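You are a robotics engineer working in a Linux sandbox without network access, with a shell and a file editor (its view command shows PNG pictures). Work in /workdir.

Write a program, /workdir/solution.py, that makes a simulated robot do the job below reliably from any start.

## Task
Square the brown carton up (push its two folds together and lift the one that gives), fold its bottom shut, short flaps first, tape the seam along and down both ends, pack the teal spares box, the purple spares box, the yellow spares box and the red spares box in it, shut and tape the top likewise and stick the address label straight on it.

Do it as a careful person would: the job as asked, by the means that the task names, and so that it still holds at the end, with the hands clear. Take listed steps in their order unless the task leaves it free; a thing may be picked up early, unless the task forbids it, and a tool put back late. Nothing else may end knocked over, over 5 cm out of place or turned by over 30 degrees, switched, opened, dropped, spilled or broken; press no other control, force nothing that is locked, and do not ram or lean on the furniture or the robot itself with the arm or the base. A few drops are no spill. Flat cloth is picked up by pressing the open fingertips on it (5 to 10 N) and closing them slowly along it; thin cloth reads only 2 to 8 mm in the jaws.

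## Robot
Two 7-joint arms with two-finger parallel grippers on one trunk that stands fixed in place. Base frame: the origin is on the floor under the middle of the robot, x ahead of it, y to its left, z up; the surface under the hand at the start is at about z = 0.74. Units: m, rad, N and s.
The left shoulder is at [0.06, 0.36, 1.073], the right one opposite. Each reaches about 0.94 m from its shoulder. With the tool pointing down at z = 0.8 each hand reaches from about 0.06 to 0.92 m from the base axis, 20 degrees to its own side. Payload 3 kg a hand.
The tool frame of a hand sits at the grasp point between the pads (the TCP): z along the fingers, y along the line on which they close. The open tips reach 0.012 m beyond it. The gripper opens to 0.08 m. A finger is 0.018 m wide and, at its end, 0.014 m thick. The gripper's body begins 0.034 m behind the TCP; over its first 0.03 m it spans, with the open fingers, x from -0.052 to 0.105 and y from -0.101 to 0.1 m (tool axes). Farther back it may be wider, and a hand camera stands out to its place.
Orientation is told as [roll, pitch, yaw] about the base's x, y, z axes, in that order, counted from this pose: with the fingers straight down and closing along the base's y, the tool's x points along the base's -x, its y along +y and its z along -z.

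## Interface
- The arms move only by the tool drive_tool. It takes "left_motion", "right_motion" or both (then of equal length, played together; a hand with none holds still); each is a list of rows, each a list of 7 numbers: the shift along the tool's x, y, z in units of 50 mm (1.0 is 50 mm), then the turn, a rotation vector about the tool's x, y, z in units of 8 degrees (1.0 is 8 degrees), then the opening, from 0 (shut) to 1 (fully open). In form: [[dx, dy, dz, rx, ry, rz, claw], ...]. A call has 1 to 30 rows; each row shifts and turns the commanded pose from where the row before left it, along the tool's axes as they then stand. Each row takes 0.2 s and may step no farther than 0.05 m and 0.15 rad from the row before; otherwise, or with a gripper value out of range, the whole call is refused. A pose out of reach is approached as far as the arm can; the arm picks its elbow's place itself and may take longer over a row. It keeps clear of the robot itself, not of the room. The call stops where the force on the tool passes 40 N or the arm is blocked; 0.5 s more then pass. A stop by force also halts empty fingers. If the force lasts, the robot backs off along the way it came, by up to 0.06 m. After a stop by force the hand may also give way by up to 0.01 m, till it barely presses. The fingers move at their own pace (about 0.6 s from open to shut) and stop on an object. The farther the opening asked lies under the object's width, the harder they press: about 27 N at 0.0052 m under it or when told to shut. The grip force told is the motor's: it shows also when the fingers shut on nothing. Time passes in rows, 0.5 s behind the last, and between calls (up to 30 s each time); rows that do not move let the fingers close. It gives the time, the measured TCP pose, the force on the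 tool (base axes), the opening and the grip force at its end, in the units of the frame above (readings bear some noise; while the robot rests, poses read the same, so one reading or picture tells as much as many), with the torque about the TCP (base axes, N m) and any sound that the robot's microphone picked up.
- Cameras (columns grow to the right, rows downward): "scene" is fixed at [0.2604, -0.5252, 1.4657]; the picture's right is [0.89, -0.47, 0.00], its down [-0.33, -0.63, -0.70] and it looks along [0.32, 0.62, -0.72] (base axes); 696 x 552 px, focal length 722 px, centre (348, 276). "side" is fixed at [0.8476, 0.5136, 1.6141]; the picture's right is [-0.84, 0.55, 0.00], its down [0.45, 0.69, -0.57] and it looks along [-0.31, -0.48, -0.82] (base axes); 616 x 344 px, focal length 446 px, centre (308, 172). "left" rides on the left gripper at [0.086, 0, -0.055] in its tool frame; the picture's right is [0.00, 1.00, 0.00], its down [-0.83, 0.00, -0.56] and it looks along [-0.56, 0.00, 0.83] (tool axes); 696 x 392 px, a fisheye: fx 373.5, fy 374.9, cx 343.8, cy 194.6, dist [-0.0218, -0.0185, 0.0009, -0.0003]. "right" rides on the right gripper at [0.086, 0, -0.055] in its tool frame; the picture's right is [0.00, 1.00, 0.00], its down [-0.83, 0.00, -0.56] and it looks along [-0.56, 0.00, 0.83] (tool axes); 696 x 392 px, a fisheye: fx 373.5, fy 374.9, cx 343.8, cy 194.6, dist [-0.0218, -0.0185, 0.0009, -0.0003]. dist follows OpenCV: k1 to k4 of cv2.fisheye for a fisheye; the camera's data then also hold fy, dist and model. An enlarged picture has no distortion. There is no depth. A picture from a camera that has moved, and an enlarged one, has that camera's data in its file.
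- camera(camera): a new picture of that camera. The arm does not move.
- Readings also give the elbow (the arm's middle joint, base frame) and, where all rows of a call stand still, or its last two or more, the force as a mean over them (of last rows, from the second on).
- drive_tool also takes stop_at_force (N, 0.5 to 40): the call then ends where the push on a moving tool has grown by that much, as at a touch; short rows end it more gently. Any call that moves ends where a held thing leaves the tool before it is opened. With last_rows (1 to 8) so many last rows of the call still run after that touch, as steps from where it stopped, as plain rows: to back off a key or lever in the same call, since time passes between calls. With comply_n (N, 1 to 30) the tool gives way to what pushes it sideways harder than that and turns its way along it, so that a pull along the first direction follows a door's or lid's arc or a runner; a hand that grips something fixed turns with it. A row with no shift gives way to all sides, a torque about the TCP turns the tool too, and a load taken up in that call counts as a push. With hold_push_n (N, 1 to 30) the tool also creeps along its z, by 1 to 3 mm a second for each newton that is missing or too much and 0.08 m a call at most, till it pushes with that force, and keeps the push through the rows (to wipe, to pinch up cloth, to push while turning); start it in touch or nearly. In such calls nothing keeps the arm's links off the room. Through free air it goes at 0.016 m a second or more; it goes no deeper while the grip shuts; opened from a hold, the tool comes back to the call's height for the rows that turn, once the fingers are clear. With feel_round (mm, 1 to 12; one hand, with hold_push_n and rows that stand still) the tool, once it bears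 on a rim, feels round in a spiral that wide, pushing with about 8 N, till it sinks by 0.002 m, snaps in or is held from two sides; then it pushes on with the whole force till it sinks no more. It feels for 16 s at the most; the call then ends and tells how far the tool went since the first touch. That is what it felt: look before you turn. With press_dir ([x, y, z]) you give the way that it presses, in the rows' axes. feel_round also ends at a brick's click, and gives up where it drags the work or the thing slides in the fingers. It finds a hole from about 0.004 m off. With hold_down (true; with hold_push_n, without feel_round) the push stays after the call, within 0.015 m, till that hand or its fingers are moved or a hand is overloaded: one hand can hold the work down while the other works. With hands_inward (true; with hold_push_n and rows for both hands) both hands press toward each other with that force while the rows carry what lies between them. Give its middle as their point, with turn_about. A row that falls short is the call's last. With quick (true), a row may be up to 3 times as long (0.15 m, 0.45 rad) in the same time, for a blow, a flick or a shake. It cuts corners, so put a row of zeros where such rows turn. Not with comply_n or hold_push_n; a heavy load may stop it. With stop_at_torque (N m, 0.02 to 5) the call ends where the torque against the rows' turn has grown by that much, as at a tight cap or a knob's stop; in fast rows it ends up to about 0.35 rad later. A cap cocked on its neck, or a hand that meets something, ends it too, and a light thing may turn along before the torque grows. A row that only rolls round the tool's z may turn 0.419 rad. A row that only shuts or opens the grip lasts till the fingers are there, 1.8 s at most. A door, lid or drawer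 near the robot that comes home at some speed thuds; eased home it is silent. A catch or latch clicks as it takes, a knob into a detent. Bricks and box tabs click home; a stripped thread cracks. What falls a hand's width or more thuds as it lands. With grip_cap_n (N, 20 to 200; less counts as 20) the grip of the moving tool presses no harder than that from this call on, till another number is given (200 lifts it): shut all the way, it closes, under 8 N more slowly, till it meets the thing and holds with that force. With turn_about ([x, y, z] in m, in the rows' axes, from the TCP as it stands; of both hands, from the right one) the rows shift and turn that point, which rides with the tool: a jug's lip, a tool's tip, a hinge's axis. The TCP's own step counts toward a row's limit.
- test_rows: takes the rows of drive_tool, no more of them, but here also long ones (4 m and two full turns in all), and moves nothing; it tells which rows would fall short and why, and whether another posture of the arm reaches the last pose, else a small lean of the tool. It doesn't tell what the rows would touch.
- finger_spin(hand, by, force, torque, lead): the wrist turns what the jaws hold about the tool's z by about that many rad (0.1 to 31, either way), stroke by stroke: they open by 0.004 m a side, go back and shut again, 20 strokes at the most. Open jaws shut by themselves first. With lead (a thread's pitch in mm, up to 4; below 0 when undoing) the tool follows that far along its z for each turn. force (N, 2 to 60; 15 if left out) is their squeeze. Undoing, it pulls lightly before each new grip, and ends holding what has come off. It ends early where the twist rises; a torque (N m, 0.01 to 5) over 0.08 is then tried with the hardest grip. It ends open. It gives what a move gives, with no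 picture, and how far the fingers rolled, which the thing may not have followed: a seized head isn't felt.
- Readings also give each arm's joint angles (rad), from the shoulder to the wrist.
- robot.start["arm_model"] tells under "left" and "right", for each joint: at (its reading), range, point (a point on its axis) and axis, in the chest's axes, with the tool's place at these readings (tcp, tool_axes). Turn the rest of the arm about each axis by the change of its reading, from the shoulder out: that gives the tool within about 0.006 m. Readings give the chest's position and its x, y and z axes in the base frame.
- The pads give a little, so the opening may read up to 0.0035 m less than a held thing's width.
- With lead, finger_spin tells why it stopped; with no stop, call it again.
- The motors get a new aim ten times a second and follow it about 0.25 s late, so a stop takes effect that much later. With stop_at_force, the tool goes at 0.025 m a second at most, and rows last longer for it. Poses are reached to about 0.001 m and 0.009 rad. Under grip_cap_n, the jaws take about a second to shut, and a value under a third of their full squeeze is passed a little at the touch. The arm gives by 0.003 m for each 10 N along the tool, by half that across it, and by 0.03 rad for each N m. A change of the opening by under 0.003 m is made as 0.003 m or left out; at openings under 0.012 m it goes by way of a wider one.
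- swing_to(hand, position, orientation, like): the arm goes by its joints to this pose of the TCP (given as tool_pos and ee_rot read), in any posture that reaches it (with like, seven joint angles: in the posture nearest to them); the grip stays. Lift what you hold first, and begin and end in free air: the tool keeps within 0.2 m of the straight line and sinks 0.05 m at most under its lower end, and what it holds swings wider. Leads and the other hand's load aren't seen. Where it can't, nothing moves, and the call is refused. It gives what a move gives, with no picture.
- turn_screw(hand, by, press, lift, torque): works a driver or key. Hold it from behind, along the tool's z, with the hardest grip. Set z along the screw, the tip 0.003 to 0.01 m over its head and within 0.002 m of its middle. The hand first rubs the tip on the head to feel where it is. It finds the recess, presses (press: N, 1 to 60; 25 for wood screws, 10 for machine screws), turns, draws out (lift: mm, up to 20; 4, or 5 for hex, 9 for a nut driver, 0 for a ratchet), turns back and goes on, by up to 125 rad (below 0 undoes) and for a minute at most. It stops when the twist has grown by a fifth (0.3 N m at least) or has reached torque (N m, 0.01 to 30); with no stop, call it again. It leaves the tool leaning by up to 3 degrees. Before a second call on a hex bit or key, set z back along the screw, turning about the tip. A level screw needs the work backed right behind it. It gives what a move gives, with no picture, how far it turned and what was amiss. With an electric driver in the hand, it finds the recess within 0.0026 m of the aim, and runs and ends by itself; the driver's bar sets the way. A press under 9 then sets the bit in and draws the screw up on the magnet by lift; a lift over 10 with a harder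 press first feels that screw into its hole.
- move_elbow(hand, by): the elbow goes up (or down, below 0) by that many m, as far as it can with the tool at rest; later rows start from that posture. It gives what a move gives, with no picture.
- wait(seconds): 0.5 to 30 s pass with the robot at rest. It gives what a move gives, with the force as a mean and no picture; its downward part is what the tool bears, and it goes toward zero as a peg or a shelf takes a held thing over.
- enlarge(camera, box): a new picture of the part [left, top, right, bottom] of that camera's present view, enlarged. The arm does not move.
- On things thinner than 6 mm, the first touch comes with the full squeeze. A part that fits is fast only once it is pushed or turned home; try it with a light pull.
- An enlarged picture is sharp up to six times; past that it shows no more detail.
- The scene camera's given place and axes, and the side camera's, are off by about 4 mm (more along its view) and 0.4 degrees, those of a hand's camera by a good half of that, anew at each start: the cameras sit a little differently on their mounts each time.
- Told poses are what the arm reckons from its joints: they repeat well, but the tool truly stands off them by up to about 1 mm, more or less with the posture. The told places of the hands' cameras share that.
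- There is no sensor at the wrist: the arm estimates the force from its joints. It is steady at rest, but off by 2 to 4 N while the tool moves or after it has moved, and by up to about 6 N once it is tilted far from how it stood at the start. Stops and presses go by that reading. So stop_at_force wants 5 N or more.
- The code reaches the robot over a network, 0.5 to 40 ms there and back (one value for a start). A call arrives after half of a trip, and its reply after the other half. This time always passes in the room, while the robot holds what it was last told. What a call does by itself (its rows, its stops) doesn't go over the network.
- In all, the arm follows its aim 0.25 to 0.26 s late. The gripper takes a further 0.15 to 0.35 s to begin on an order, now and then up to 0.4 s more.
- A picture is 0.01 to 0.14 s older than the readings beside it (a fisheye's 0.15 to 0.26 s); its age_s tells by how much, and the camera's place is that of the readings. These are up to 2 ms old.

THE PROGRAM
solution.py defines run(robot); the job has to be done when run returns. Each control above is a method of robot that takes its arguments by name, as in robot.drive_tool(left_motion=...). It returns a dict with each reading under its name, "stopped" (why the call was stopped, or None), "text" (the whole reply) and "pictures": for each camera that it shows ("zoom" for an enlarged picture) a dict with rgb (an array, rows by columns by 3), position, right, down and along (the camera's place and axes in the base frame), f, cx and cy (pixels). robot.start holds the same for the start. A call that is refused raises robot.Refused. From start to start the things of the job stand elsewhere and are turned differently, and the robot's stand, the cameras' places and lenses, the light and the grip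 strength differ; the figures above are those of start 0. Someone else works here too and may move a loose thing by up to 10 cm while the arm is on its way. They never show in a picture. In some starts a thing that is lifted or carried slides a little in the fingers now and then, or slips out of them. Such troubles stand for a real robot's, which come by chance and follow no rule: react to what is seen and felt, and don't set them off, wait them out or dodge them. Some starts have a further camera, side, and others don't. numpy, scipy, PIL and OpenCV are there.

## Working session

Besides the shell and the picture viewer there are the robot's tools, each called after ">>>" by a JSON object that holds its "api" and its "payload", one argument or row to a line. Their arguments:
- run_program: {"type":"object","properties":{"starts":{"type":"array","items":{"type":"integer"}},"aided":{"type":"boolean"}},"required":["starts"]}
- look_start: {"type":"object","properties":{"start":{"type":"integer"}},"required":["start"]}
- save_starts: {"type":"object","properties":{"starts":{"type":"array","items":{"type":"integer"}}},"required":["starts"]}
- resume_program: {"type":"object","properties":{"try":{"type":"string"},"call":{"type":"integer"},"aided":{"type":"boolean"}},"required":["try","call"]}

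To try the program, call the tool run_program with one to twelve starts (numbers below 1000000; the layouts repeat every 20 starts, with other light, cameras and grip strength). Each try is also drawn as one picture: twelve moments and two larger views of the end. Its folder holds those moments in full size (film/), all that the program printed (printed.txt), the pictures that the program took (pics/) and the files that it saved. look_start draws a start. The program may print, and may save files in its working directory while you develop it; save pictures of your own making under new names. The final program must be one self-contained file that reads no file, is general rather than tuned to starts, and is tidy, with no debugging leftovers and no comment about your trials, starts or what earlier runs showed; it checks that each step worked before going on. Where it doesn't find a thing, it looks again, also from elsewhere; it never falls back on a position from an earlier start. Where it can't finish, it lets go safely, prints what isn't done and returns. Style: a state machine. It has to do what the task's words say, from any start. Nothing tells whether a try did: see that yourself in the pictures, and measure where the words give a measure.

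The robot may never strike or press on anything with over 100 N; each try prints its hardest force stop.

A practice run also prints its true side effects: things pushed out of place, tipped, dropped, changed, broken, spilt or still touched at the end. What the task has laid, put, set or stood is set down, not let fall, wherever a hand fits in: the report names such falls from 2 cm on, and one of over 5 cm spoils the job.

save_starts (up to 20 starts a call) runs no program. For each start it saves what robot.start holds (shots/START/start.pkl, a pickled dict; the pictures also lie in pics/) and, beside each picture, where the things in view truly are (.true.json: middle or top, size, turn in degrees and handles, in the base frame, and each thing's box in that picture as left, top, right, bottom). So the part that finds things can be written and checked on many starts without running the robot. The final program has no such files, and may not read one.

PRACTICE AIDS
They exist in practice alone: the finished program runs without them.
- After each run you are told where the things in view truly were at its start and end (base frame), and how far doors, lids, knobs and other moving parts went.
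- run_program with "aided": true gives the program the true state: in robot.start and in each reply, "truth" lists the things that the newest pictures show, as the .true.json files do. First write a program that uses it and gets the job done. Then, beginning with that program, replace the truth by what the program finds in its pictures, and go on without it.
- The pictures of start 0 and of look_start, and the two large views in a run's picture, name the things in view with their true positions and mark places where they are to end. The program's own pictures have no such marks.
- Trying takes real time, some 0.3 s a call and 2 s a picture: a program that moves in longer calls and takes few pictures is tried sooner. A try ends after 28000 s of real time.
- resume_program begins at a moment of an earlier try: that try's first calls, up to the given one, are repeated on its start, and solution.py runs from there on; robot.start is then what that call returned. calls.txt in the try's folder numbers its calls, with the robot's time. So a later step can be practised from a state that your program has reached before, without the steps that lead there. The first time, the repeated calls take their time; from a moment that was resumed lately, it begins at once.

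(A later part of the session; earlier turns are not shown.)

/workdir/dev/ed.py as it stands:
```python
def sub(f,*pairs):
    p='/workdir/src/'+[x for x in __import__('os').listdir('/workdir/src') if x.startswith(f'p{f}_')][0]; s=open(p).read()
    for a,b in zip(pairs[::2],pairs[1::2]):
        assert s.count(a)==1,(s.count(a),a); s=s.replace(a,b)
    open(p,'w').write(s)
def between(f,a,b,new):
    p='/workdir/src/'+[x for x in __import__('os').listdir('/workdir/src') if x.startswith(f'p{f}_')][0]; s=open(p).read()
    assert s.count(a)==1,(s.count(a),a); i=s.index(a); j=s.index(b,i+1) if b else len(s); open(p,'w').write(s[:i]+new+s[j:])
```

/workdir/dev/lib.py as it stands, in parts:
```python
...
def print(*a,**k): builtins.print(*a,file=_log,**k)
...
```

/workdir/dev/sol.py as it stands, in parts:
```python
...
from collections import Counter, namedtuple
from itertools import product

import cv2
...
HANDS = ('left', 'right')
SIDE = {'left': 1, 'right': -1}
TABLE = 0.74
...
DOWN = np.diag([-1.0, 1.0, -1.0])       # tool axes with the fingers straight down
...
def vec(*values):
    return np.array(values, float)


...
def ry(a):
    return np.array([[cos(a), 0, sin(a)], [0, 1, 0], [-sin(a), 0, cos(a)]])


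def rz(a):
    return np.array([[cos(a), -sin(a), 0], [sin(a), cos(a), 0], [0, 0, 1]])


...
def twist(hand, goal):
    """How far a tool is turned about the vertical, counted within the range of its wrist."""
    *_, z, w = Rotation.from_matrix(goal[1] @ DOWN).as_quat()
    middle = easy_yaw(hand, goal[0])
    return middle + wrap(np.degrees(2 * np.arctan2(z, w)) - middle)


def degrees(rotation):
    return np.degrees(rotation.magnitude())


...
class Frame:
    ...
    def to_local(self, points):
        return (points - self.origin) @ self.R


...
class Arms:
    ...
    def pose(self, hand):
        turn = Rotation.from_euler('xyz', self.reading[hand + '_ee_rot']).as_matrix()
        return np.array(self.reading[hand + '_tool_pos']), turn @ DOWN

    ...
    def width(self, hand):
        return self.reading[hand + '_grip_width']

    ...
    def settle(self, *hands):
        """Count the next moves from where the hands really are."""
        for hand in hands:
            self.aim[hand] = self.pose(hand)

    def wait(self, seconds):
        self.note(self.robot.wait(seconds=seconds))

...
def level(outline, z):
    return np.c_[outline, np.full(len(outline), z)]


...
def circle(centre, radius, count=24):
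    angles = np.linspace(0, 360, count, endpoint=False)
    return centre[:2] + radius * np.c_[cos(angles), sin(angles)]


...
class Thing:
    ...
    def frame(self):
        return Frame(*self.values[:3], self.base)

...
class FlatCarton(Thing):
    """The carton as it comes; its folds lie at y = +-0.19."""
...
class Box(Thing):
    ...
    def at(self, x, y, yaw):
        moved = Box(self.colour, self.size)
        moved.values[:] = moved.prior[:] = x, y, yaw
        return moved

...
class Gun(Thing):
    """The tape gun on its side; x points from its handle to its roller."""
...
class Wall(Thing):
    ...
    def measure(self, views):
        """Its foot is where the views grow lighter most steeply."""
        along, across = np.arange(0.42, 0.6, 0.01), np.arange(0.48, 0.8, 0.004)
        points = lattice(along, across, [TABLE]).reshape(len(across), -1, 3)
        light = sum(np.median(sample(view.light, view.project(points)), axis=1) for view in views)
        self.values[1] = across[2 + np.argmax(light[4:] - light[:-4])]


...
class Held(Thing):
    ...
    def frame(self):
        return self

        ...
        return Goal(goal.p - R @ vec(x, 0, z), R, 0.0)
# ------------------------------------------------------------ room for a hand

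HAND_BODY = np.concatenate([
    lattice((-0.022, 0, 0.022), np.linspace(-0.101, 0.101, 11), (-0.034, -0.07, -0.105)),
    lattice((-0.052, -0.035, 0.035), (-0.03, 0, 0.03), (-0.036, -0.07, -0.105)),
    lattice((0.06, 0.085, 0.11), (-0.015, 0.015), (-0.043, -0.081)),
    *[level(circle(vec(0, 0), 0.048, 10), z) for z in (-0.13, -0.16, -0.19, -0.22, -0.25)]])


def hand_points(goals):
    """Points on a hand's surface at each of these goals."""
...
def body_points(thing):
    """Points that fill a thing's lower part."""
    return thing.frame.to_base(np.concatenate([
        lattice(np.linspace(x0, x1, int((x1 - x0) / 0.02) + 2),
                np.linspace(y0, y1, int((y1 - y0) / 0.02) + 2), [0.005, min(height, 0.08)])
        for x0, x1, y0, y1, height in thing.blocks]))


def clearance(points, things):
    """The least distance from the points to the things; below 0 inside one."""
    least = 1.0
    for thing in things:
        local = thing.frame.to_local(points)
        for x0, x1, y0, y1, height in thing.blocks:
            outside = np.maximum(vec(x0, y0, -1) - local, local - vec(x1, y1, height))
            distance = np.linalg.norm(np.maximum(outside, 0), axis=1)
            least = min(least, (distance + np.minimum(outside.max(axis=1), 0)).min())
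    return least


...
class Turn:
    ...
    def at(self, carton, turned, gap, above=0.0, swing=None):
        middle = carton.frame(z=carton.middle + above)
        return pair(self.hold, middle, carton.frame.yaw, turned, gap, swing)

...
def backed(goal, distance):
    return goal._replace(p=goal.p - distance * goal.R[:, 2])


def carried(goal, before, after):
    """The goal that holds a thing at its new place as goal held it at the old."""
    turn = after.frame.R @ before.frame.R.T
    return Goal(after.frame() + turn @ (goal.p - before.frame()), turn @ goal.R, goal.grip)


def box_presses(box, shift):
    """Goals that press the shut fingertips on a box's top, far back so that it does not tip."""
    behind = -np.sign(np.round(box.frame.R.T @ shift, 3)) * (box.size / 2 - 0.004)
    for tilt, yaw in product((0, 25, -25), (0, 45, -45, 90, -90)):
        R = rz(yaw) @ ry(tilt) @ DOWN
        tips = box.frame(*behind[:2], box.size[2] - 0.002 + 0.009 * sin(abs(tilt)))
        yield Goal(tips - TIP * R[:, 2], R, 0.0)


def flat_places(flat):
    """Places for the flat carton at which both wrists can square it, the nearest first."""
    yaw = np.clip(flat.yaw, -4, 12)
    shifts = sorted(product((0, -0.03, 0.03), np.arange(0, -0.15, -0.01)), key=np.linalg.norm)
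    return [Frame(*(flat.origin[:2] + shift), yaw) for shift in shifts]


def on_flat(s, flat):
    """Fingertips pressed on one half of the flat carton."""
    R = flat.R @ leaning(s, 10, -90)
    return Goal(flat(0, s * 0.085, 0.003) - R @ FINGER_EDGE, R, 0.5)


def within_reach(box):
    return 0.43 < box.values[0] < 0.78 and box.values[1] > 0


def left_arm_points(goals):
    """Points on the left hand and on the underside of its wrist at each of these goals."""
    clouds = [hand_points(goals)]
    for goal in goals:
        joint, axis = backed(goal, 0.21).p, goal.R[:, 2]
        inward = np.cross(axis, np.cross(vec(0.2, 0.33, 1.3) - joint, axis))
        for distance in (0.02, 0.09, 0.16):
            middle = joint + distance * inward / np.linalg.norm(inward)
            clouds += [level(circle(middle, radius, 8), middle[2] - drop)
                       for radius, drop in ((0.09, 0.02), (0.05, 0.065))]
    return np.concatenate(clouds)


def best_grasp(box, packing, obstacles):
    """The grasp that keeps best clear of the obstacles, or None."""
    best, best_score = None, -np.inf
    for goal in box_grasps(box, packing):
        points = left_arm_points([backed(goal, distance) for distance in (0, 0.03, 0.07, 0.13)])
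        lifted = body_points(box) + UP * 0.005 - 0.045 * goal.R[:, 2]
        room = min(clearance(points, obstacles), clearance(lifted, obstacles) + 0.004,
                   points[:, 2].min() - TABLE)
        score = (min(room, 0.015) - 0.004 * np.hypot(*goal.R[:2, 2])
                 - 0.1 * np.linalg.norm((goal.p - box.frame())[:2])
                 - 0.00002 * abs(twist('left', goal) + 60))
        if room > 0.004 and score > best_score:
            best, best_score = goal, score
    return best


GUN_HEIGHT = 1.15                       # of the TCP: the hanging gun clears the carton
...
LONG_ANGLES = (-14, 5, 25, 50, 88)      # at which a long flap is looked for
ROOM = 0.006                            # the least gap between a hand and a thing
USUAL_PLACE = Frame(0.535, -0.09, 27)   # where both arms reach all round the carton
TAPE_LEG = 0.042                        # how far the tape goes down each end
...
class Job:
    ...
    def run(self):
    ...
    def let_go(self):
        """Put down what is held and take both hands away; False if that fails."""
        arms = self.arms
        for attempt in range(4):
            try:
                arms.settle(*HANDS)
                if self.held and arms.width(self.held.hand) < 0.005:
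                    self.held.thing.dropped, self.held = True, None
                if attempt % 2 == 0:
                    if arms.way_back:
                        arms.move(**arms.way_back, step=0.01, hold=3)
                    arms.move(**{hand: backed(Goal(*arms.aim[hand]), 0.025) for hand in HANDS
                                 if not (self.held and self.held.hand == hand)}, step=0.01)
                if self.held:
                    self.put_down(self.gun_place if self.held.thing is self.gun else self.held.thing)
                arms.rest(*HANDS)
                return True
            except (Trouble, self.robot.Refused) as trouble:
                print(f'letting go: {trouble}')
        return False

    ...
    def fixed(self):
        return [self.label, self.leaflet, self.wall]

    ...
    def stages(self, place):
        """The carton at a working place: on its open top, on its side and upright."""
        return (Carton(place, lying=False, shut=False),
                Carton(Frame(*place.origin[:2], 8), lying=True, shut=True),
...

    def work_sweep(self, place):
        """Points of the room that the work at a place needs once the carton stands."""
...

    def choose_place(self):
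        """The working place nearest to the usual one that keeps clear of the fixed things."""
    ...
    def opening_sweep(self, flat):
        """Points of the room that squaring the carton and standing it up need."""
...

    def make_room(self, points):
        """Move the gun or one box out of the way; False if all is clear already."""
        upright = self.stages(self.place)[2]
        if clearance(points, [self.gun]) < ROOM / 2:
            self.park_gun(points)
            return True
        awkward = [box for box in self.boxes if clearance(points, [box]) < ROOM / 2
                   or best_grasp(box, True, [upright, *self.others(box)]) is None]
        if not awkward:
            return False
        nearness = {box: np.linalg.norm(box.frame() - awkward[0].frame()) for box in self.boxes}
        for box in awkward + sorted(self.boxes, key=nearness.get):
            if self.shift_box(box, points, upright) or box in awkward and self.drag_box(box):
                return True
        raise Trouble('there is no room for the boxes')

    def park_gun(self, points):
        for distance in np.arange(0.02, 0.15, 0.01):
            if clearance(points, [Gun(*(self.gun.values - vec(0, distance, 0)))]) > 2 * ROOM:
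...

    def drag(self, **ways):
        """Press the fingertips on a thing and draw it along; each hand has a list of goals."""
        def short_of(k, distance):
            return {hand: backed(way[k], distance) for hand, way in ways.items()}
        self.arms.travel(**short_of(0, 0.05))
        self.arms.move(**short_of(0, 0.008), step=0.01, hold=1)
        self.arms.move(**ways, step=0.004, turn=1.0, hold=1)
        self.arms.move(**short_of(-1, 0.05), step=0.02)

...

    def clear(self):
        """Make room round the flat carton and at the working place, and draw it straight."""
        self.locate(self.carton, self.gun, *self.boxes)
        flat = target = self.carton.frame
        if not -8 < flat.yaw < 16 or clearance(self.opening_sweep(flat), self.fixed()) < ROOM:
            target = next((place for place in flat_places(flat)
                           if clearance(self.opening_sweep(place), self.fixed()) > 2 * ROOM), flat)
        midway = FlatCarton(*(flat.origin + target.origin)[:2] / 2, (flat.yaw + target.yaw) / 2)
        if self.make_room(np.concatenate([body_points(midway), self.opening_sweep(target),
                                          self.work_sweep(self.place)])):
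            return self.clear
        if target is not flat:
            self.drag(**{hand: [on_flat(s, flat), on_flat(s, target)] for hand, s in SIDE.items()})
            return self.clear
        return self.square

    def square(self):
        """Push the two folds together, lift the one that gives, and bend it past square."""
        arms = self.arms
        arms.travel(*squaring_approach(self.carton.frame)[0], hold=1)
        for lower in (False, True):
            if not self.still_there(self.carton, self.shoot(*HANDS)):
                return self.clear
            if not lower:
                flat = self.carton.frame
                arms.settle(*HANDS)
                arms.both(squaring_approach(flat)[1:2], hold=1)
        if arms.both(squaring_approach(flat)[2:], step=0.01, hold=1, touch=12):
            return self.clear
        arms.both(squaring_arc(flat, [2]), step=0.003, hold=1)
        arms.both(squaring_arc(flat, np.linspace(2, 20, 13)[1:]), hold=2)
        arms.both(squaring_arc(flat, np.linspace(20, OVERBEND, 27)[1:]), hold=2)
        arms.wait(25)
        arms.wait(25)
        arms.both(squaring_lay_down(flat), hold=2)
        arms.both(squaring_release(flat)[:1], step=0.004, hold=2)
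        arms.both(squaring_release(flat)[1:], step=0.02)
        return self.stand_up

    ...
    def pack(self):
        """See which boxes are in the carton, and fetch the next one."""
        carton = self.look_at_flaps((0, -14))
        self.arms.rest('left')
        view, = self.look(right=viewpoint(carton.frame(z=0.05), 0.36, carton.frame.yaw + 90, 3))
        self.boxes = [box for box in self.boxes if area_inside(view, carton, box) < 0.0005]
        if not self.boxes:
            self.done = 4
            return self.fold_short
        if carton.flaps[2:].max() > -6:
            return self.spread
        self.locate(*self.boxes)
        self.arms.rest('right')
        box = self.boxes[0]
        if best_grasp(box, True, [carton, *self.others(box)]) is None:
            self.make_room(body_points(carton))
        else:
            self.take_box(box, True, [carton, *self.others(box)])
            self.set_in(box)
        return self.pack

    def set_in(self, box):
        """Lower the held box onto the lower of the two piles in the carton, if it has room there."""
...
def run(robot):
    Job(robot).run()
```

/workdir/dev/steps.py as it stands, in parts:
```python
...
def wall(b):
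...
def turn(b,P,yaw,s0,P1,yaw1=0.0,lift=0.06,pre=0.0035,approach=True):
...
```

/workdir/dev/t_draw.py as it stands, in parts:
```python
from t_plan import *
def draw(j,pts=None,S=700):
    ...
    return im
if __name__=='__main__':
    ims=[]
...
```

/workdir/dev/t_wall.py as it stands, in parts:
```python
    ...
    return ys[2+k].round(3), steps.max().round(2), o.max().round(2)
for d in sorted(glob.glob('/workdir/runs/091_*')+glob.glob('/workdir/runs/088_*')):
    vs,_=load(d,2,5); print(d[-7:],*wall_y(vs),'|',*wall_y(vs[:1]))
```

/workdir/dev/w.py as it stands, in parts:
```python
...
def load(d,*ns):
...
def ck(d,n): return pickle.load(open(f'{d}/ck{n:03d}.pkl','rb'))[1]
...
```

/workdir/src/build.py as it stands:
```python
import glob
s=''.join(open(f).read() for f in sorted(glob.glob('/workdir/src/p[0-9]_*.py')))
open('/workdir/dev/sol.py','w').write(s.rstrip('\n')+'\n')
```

View /workdir/v/m.png

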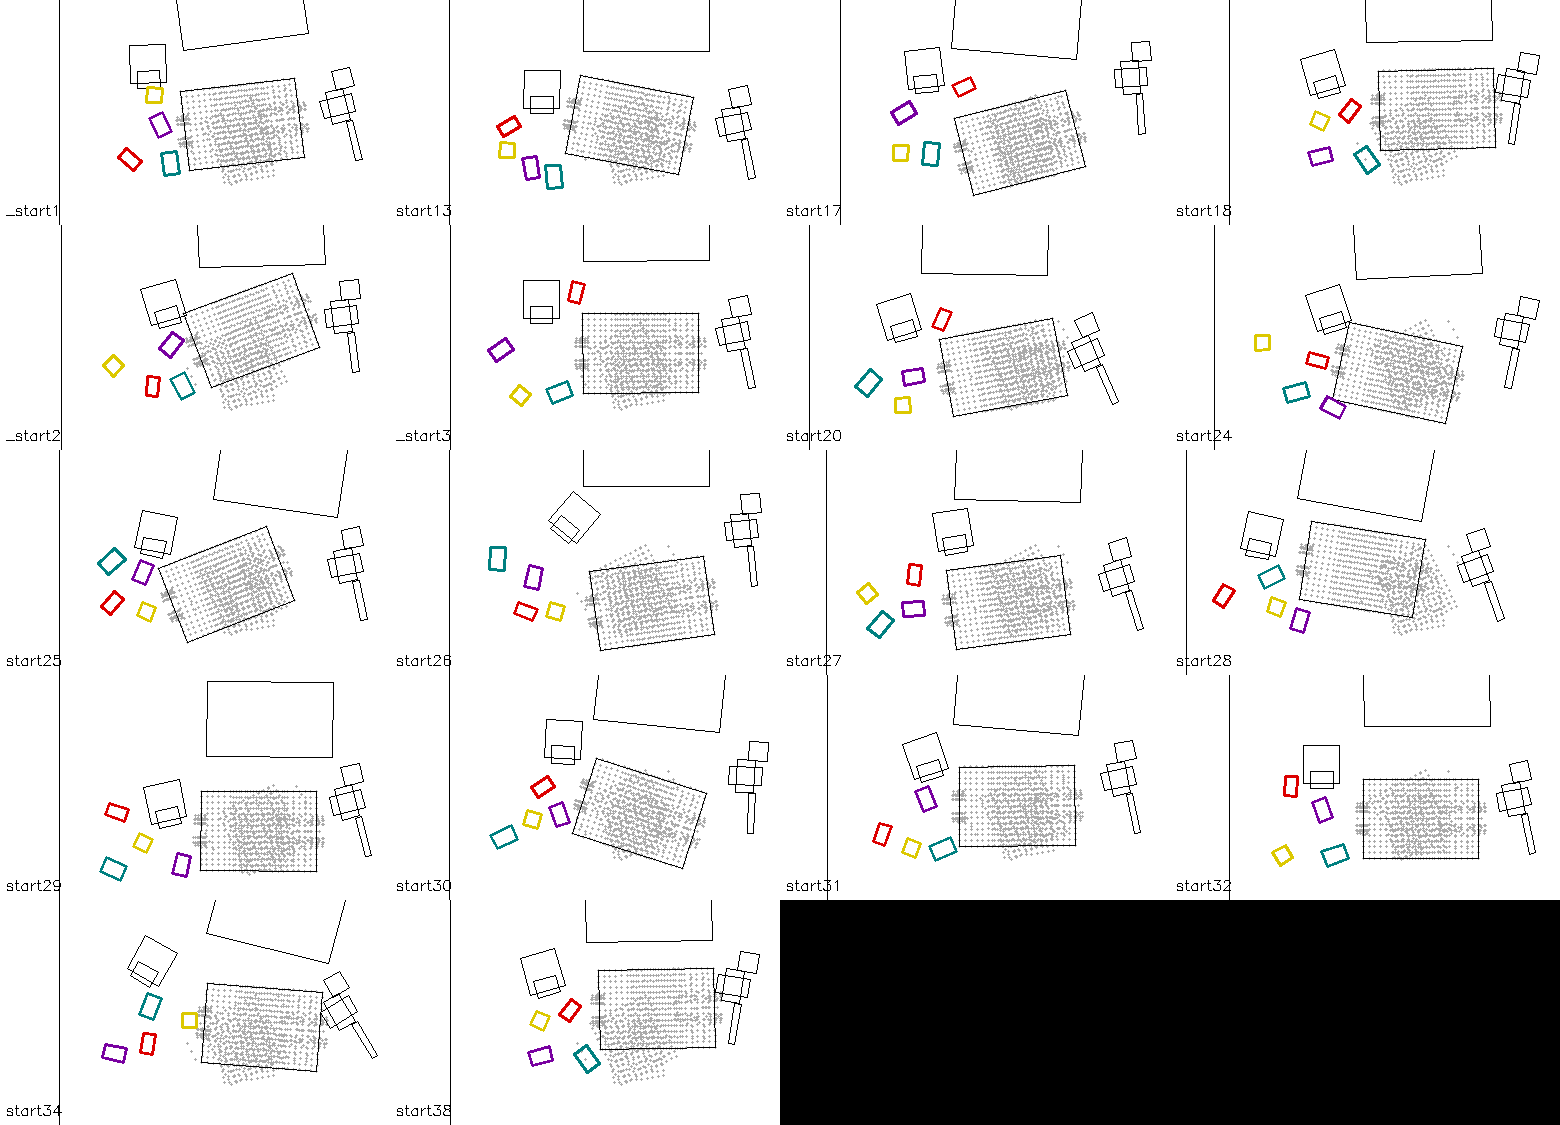

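```bash
cd /workdir/dev && python3 - <<'E'
from ed import *
sub(1,'''from itertools import product
''','''from itertools import islice, product
''')
sub(4,'''def best_grasp(box, packing, obstacles):
    """The grasp that keeps best clear of the obstacles, or None."""''','''def best_grasp(box, packing, obstacles, least=0.004):
    """The grasp that keeps best clear of the obstacles, or None."""''',
'''        if room > 0.004 and score > best_score:
            best, best_score = goal, score
    return best

''','''        if room > least and score > best_score:
            best, best_score = goal, score
    return best


Move = namedtuple('Move', 'box moved drag')     # drag: the fingertips' way, or None to lift it


class Room:
    """Plans how to get the boxes off the points that the work needs, and fit to be packed."""

    def __init__(self, points, carton, upright, fixed):
        self.points, self.carton, self.upright, self.fixed = points, carton, upright, fixed

    def faults(self, boxes, moved=None):
        """For each box: 2 if it is in the way, 1 if it could not be packed in its turn."""
        return [2 if clearance(self.points, [box]) < (2 * ROOM if box is moved else ROOM / 2)
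                else int(not best_grasp(box, True, [self.upright, *self.fixed, *boxes[k + 1:]],
                                        0.008 if box is moved else 0.004))
                for k, box in enumerate(boxes)]

    def lifts(self, box, obstacles):
        grasp = best_grasp(box, False, obstacles)
        spots = sorted(product(np.arange(0.45, 0.73, 0.03), np.arange(0.14, 0.58, 0.03), (0, -90)),
                       key=lambda spot: np.hypot(*(spot[:2] - box.values[:2])) - spot[2] / 3000)
        for x, y, yaw in spots if grasp else ():
            moved = box.at(x, y, yaw + box.frame.yaw - twist('left', grasp))
            if (clearance(body_points(moved), obstacles) > 0.02
                    and clearance(self.points, [moved]) > 2 * ROOM
                    and clearance(left_arm_points([carried(grasp, box, moved)]), obstacles) > ROOM):
                yield Move(box, moved, None)

    def drags(self, box, obstacles):
        least = min(clearance(body_points(box), obstacles) - 0.001, ROOM)
        for distance, heading in product((0.035, 0.06), (0, 180, 45, -45, 135, -135, 90, -90)):
            shift = box.frame.R @ rz(heading) @ vec(distance, 0, 0)
            moved = box.at(*(box.values[:2] + shift[:2]), box.frame.yaw)
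            way = np.concatenate([body_points(box) + u * shift for u in (0.1, 0.3, 0.6)])
            if (clearance(way, obstacles) > least and within_reach(moved)
                    and clearance(body_points(moved), obstacles) > 0.015):
                for start in box_presses(box, shift):
                    drag = [start, carried(start, box, moved)]
                    if clearance(left_arm_points([backed(start, 0.05), *drag]), obstacles) > ROOM:
                        yield Move(box, moved, drag)
                        break

    def moves(self, boxes, which, most=None):
        """The ways to move one of which, each with the boxes as they stand after it."""
        for kind, box in product((self.lifts, self.drags), which):
            others = [other for other in boxes if other is not box]
            for move in islice(kind(box, [self.carton, *self.fixed, *others]), most):
                yield move, [move.moved if other is box else other for other in boxes]

    def next_move(self, boxes):
        """A move that lessens the faults, alone or with one more; None if there is none."""
        faults = dict(zip(boxes, self.faults(boxes)))
        total, worst_first = sum(faults.values()), sorted(boxes, key=faults.get, reverse=True)
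        for move, after in self.moves(boxes, worst_first if total else []):
            if sum(self.faults(after, move.moved)) < total:
                return move
        for move, after in self.moves(boxes, worst_first if total else [], most=5):
            awkward = [box for box, fault in zip(after, self.faults(after)) if fault]
            if any(sum(self.faults(last, second.moved)) < total
                   for second, last in self.moves(after, awkward, most=10)):
                return move
        return None

''','''# ------------------------------------------------------------ room for a hand

''','''# ------------------------------------------------------------ room for a hand

ROOM = 0.006                            # the least gap between a hand and a thing
''')
sub(5,'''ROOM = 0.006                            # the least gap between a hand and a thing
''','')
between(5,'    def make_room(self, points):','    def drag(self, **ways):','''    def make_room(self, points):
        """Move the gun or one box out of the way; False if that would not help."""
        if clearance(points, [self.gun]) < ROOM / 2:
            for distance in np.arange(0.02, 0.15, 0.01):
                if clearance(points, [Gun(*(self.gun.values - vec(0, distance, 0)))]) > 2 * ROOM:
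                    break
            self.shift_gun(distance)
            return True
        room = Room(points, self.carton, self.stages(self.place)[2], [*self.fixed(), self.gun])
        move = room.next_move(self.boxes)
        if move and move.drag:
            self.drag(left=move.drag)
        elif move:
            self.take_box(move.box, False, [self.carton, *self.others(move.box)])
            self.put_down(move.moved)
        return move is not None

''')
between(5,'    def clear(self):','    def square(self):','''    def clear(self):
        """Make room round the flat carton and at the working place, and draw it straight."""
        self.locate(self.carton, self.gun, *self.boxes)
        flat = self.carton.frame
        for obstacles in (self.fixed(), self.fixed() + self.boxes):
            target = flat
            if not -8 < flat.yaw < 16 or clearance(self.opening_sweep(flat), obstacles) < ROOM / 2:
                target = next((place for place in flat_places(flat)
                               if clearance(self.opening_sweep(place), obstacles) > 2 * ROOM), flat)
            midway = between(flat, target, 0.5)
            points = np.concatenate([body_points(FlatCarton(*midway.origin[:2], midway.yaw)),
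                                     self.opening_sweep(target), self.work_sweep(self.place)])
            if self.make_room(points):
                return self.clear
            if clearance(points, self.boxes) > 0:
                break
        if target is flat:
            return self.square
        self.drag(**{hand: [on_flat(s, flat), on_flat(s, target)] for hand, s in SIDE.items()})
        return self.clear

''')
sub(5,'''        if best_grasp(box, True, [carton, *self.others(box)]) is None:
            self.make_room(body_points(carton))
        else:
            self.take_box(box, True, [carton, *self.others(box)])
            self.set_in(box)
        return self.pack
''','''        obstacles = [carton, *self.others(box)]
        if best_grasp(box, True, obstacles) or not self.make_room(body_points(carton)):
            self.take_box(box, True, obstacles)
            self.set_in(box)
        return self.pack
''','''                arms.settle(*HANDS)
                if self.held and arms.width(self.held.hand) < 0.005:
                    self.held.thing.dropped, self.held = True, None
''','''                arms.wait(1.5)
                arms.settle(*HANDS)
                if self.held and arms.width(self.held.hand) < 0.005:
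                    self.held.thing.dropped, self.held, arms.way_back = True, None, {}
''')
E
cd ..; python3 src/build.py; cat > dev/t_plan.py <<'E'
from w import *
import io,contextlib
from multiprocessing import Pool
class R0:
    start={h+k:v for h in HANDS for k,v in (('_grip_width',.08),('_ee_rot',[0,0,0]),('_tool_pos',[.5,0,1]))}
class Plan(Job):
    rng=None
    def locate(s,*a):
        if s.rng:
            for b in s.boxes: b.values[:]+=s.rng.normal(size=3)*(.001,.001,.5)
    def take_box(s,box,packing,obs): s.b=box; s.g=best_grasp(box,packing,obs)
    def put_down(s,m): s.out.append(f'{s.b.colour[0]}({m.values[0]:.2f},{m.values[1]:.2f})'); s.b.values[:]=m.values
    def shift_gun(s,d): s.out.append(f'gun{d:.2f}'); s.gun.values[1]-=d
    def drag(s,left,right=None):
        a,b=left
        if right:
            d=b.p-right[1].p; s.carton.values[:]=*((b.p+right[1].p)/2)[:2],np.degrees(np.arctan2(-d[0],d[1])); s.out.append('flat(%.2f,%.2f,%.0f)'%tuple(s.carton.values))
        else:
            box=min(s.boxes,key=lambda x:np.linalg.norm(x.values[:2]-a.p[:2])); box.values[:2]+=(b.p-a.p)[:2]; s.out.append('DRAG'+box.colour[0])
def job(d):
    j=Plan(R0); n=min(int(f[-7:-4]) for f in glob.glob(d+'/ck*.pkl') if not f.endswith('000.pkl')); w=j.wall; vars(j).update(ck(d,n)); j.wall=w
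    w.measure(load(d,2,5)[0]); j.out=[]; j.place=j.choose_place(); return j
def plan(j):
    for k in range(16):
        if j.clear().__name__!='clear': break
    else: j.out.append('ENDLESS')
    c=clearance(np.concatenate([j.opening_sweep(j.carton.frame),j.work_sweep(j.place)]),j.boxes)
    if c<0: j.out.append(f'INWAY{c:.3f}')
    j.out.append('|'); j.carton=up=j.stages(j.place)[2]
    while j.boxes:
        for k in range(6):
            j.locate()
            if best_grasp(j.boxes[0],True,[up,*j.others(j.boxes[0])]): break
            if not j.make_room(body_points(up)): j.out.append('NOPACK'+j.boxes[0].colour[0]); break
        else: j.out.append('ENDLESS')
        j.boxes.pop(0)
    return ' '.join(j.out)
def one(d):
    t=time.time(); j=job(d); return f'{d[-7:]} {j.place.origin[:2]} {plan(j)} {time.time()-t:.0f}s'
DIRS=sorted(glob.glob('/workdir/runs/091_*')+glob.glob('/workdir/runs/088_*'))
def scatter(j,rng,which):
    for b in which: b.values[:2]=5,5+len(b.colour)
    for b in which:
        for k in range(5000):
            m=b.at(rng.uniform(.40,.76),rng.uniform(.1,.55),rng.uniform(-90,90))
            if np.hypot(*(m.values[:2]-j.carton.values[:2]))<rng.uniform(.3,.52) and clearance(body_points(m),[j.carton,*j.others(b)])>.018: break
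        b.values[:]=m.values
def fuzz(seed):
    t=time.time(); rng=np.random.default_rng(seed); d=DIRS[seed%len(DIRS)]; j=job(d); j.rng=rng; scatter(j,rng,j.boxes)
    return f'{seed} {d[-7:]} {plan(j)} {time.time()-t:.0f}s'
if __name__=='__main__':
    if len(sys.argv)>1:
        for l in Pool(4).imap(fuzz,range(int(sys.argv[1]),int(sys.argv[2]))): print(l,flush=True)
    else:
        for l in Pool(4).map(one,DIRS): print(l)
E
cd dev; nproc; export OMP_NUM_THREADS=1; time python3 t_plan.py
```

```text
2
_start1 [ 0.535 -0.09 ] p(0.57,0.20) y(0.60,0.29) | 27s
start13 [ 0.535 -0.09 ] flat(0.55,-0.09,-4) | 1s
start17 [ 0.535 -0.09 ] | NOPACKr 105s
start18 [ 0.535 -0.09 ] gun0.05 t(0.48,0.32) | NOPACKr 90s
_start2 [ 0.535 -0.09 ] gun0.07 flat(0.65,-0.16,12) | 2s
_start3 [ 0.535 -0.09 ] | NOPACKr 95s
start20 [ 0.535 -0.09 ] gun0.10 | NOPACKr 99s
start24 [ 0.535 -0.09 ] p(0.51,0.35) t(0.45,0.26) flat(0.51,-0.07,-4) | NOPACKr 132s
start25 [ 0.535 -0.09 ] flat(0.52,-0.03,12) | 1s
start26 [ 0.535 -0.09 ] | 1s
start27 [ 0.535 -0.09 ] | 1s
start28 [ 0.535 -0.09 ] gun0.06 p(0.45,0.47) y(0.45,0.35) DRAGt flat(0.57,0.08,-4) | 22s
start29 [ 0.485 -0.15 ] flat(0.45,-0.14,-0) | 1s
start30 [ 0.535 -0.09 ] flat(0.54,-0.11,-4) | 1s
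start31 [ 0.535 -0.09 ] | 1s
start32 [ 0.535 -0.09 ] | NOPACKr 77s
start34 [ 0.535 -0.09 ] gun0.06 y(0.60,0.14) | 2s
start38 [ 0.535 -0.09 ] gun0.05 t(0.48,0.32) | NOPACKr 91s
real	3m51.300s
user	6m52.967s
sys	0m0.367s
```

```bash
cd /workdir/dev && python3 - <<'E'
from ed import *
sub(4,'''        local = thing.frame.to_local(points)
        for x0, x1, y0, y1, height in thing.blocks:
            outside = np.maximum(vec(x0, y0, -1) - local, local - vec(x1, y1, height))
            distance = np.linalg.norm(np.maximum(outside, 0), axis=1)
            least = min(least, (distance + np.minimum(outside.max(axis=1), 0)).min())
''','''        x, y, z = thing.frame.to_local(points).T.copy()
        for x0, x1, y0, y1, height in thing.blocks:
            outside = np.array([np.maximum(x0 - x, x - x1), np.maximum(y0 - y, y - y1), z - height])
            depth = outside.max(axis=0).min()
            if depth < least:
                distance = np.linalg.norm(np.maximum(outside, 0), axis=0).min()
                least = min(least, depth if depth < 0 else distance)
''','''        room = min(clearance(points, obstacles), clearance(lifted, obstacles) + 0.004,
                   points[:, 2].min() - TABLE)
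        score = (min(room, 0.015) - 0.004 * np.hypot(*goal.R[:2, 2])''','''        room = min(clearance(points, obstacles), clearance(lifted, obstacles) + 0.004)
        height = points[:, 2].min() - TABLE
        score = (min(room, height + 0.006, 0.015) - 0.004 * np.hypot(*goal.R[:2, 2])''',
'''        if room > least and score > best_score:''','''        if room > least and height > 0.004 and score > best_score:''',
'''            middle = joint + distance * inward / np.linalg.norm(inward)
            clouds += [level(circle(middle, radius, 8), middle[2] - drop)
                       for radius, drop in ((0.09, 0.02), (0.05, 0.065))]
''','''            clouds.append(joint + distance * inward / np.linalg.norm(inward) + ARM_UNDERSIDE)
''','''    *[level(circle(vec(0, 0), 0.048, 10), z) for z in (-0.13, -0.16, -0.19, -0.22, -0.25)]])
''','''    *[level(circle(vec(0, 0), 0.048, 10), z) for z in (-0.13, -0.16, -0.19, -0.22, -0.25)]])
ARM_UNDERSIDE = np.concatenate([level(circle(vec(0, 0), 0.09, 8), -0.02),
                                level(circle(vec(0, 0), 0.05, 8), -0.065)])
''','''        inward = np.cross(axis, np.cross(vec(0.2, 0.33, 1.3) - joint, axis))
''','''        inward = vec(0.2, 0.33, 1.3) - joint
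        inward -= (inward @ axis) * axis
''')
E
cd ..; python3 src/build.py; cd dev;  export OMP_NUM_THREADS=1; sed -i 's/Pool(4)/Pool(2)/g' t_plan.py; time python3 t_plan.py; python3 -c "
from t_plan import *
import cProfile,pstats
cProfile.run('print(one(DIRS[0]))','/tmp/p'); pstats.Stats('/tmp/p').sort_stats('cumtime').print_stats(18)" | cut -c1-140 | grep -v '^$'
```

```text
_start1 [ 0.535 -0.09 ] p(0.57,0.20) y(0.60,0.29) | 5s
start13 [ 0.535 -0.09 ] flat(0.55,-0.09,-4) | 0s
start17 [ 0.535 -0.09 ] r(0.60,0.20) | 0s
start18 [ 0.535 -0.09 ] gun0.05 t(0.48,0.32) r(0.57,0.14) | 1s
_start2 [ 0.535 -0.09 ] gun0.07 flat(0.65,-0.16,12) | 1s
_start3 [ 0.535 -0.09 ] r(0.54,0.17) | 0s
start20 [ 0.535 -0.09 ] gun0.10 r(0.72,0.14) | 0s
start24 [ 0.535 -0.09 ] p(0.51,0.35) t(0.45,0.26) r(0.57,0.26) flat(0.51,-0.07,-4) | 1s
start25 [ 0.535 -0.09 ] flat(0.52,-0.03,12) | 0s
start26 [ 0.535 -0.09 ] | 0s
start27 [ 0.535 -0.09 ] | 0s
start28 [ 0.535 -0.09 ] gun0.06 p(0.45,0.47) y(0.45,0.35) DRAGt flat(0.57,0.08,-4) | 4s
start29 [ 0.485 -0.15 ] flat(0.45,-0.14,-0) | 0s
start30 [ 0.535 -0.09 ] flat(0.54,-0.11,-4) | 0s
start31 [ 0.535 -0.09 ] | 0s
start32 [ 0.535 -0.09 ] DRAGr | 3s
start34 [ 0.535 -0.09 ] gun0.06 y(0.60,0.14) | 0s
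start38 [ 0.535 -0.09 ] gun0.05 t(0.48,0.32) r(0.57,0.14) | 1s
_start1 [ 0.535 -0.09 ] p(0.57,0.20) y(0.60,0.29) | 6s
Sat Dec 26 09:27:30 2026    /tmp/p
         3918958 function calls (3917018 primitive calls) in 6.479 seconds
   Ordered by: cumulative time
   List reduced from 380 to 18 due to restriction <18>
   ncalls  tottime  percall  cumtime  percall filename:lineno(function)
        1    0.000    0.000    6.479    6.479 {built-in method builtins.exec}
        1    0.000    0.000    6.479    6.479 <string>:1(<module>)
        1    0.000    0.000    6.479    6.479 /workdir/dev/t_plan.py:38(one)
        1    0.000    0.000    6.255    6.255 /workdir/dev/t_plan.py:23(plan)
        3    0.000    0.000    6.219    2.073 /workdir/dev/sol.py:1578(clear)
        3    0.000    0.000    6.100    2.033 /workdir/dev/sol.py:1531(make_room)
        3    0.002    0.001    5.984    1.995 /workdir/dev/sol.py:1161(next_move)
      949    0.075    0.000    4.295    0.005 /workdir/dev/sol.py:1097(best_grasp)
      233    0.008    0.000    3.861    0.017 /workdir/dev/sol.py:1122(faults)
     9176    1.288    0.000    3.717    0.000 /workdir/dev/sol.py:865(clearance)
      241    0.001    0.000    2.121    0.009 /workdir/dev/sol.py:1154(moves)
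      222    0.008    0.000    1.907    0.009 /workdir/dev/sol.py:1129(lifts)
    83326    0.133    0.000    0.983    0.000 /workdir/dev/sol.py:426(frame)
    83443    0.052    0.000    0.851    0.000 /workdir/dev/sol.py:101(__init__)
    94960    0.137    0.000    0.833    0.000 /workdir/dev/sol.py:49(rz)
     3477    0.225    0.000    0.661    0.000 /workdir/dev/sol.py:1085(left_arm_points)
     4094    0.199    0.000    0.588    0.000 /workdir/dev/sol.py:63(twist)
14208/12288    0.012    0.000    0.584    0.000 {built-in method builtins.any}
real	0m10.845s
user	0m18.195s
sys	0m0.226s
```

```bash
cd /workdir/dev;  export OMP_NUM_THREADS=1; timeout 560 python3 t_plan.py 0 144 > /tmp/fz.txt; wc -l /tmp/fz.txt; grep -E 'NOPACK|ENDLESS|INWAY' /tmp/fz.txt; grep -c DRAG /tmp/fz.txt; awk '{print NF-4}' /tmp/fz.txt | sort -n | uniq -c
```

```text
144 /tmp/fz.txt
6 start20 gun0.10 | NOPACKr 7s
68 start31 p(0.66,0.41) | NOPACKr 7s
13
     29 0
     48 1
     41 2
     22 3
      4 4
```

```bash
cd /workdir/dev;  export OMP_NUM_THREADS=1; python3 - <<'E'
from t_draw import *
ims=[]
for seed in (6,68):
    rng=np.random.default_rng(seed); d=DIRS[seed%len(DIRS)]; j=job(d); j.rng=rng; scatter(j,rng,j.boxes); print([(b.colour,b.values) for b in j.boxes],j.label.values,j.wall.values); ims.append(draw(j,S=500))
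cv2.imwrite('/workdir/v/m.png',np.hstack(ims))
E
```

```text
[('teal', array([ 0.4503,  0.2978, 15.6329])), ('purple', array([  0.7029,   0.1413, -40.6313])), ('yellow', array([ 0.5506,  0.3442, 66.3632])), ('red', array([ 0.7553,  0.2183, 82.3205]))] [ 0.6744  0.3177 17.599 ] [0.    0.652 0.   ]
[('teal', array([ 0.5517,  0.3573, 26.1228])), ('purple', array([ 0.6559,  0.3728, 47.8535])), ('yellow', array([  0.5921,   0.2642, -28.2093])), ('red', array([  0.7504,   0.1222, -15.0578]))] [ 0.7089  0.2306 18.6449] [0.    0.592 0.   ]
```

View /workdir/v/m.png

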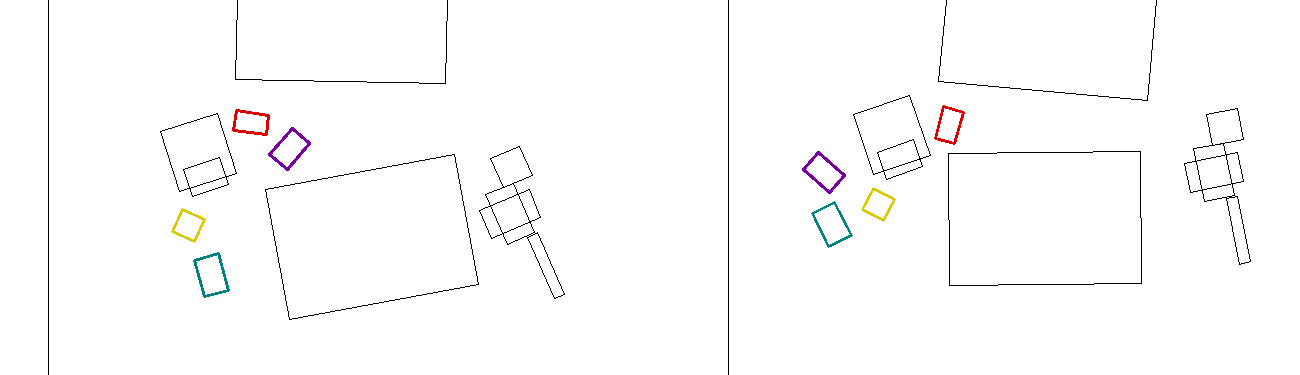

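```bash
cd /workdir/dev;  export OMP_NUM_THREADS=1; python3 - <<'E'
from ed import *
sub(4,"product((0.035, 0.06), (0, 180,","product((0.035, 0.06, 0.09), (0, 180,","product((0, 25, -25), (0, 45, -45, 90, -90))","product((0, 25, -25, 45), (0, 45, -45, 90, -90))")
E
python3 ../src/build.py; python3 - <<'E'
from t_plan import *
for s in (6,68): print(fuzz(s))
E
python3 - <<'E'
from w import *
for t in (25,-25,45): print(t,(ry(t)@DOWN)[:,2])
E
```

```text
6 start20 gun0.10 p(0.57,0.44) DRAGr | 7s
68 start31 p(0.66,0.41) | NOPACKr 7s
25 [-0.4226  0.     -0.9063]
-25 [ 0.4226  0.     -0.9063]
45 [-0.7071  0.     -0.7071]
```

```bash
cd /workdir/dev;  export OMP_NUM_THREADS=1; python3 - <<'E'
from ed import *
sub(4,"product((0, 25, -25, 45), (0, 45, -45, 90, -90))","product((0, -25, 25, -45), (0, 45, -45, 90, -90))")
E
python3 ../src/build.py; python3 - <<'E'
from t_plan import *
for s in (6,68): print(fuzz(s))
E
cd ..; dev/S ""
```

```text
6 start20 gun0.10 p(0.57,0.44) DRAGr | 7s
68 start31 p(0.66,0.41) | NOPACKr 8s
```

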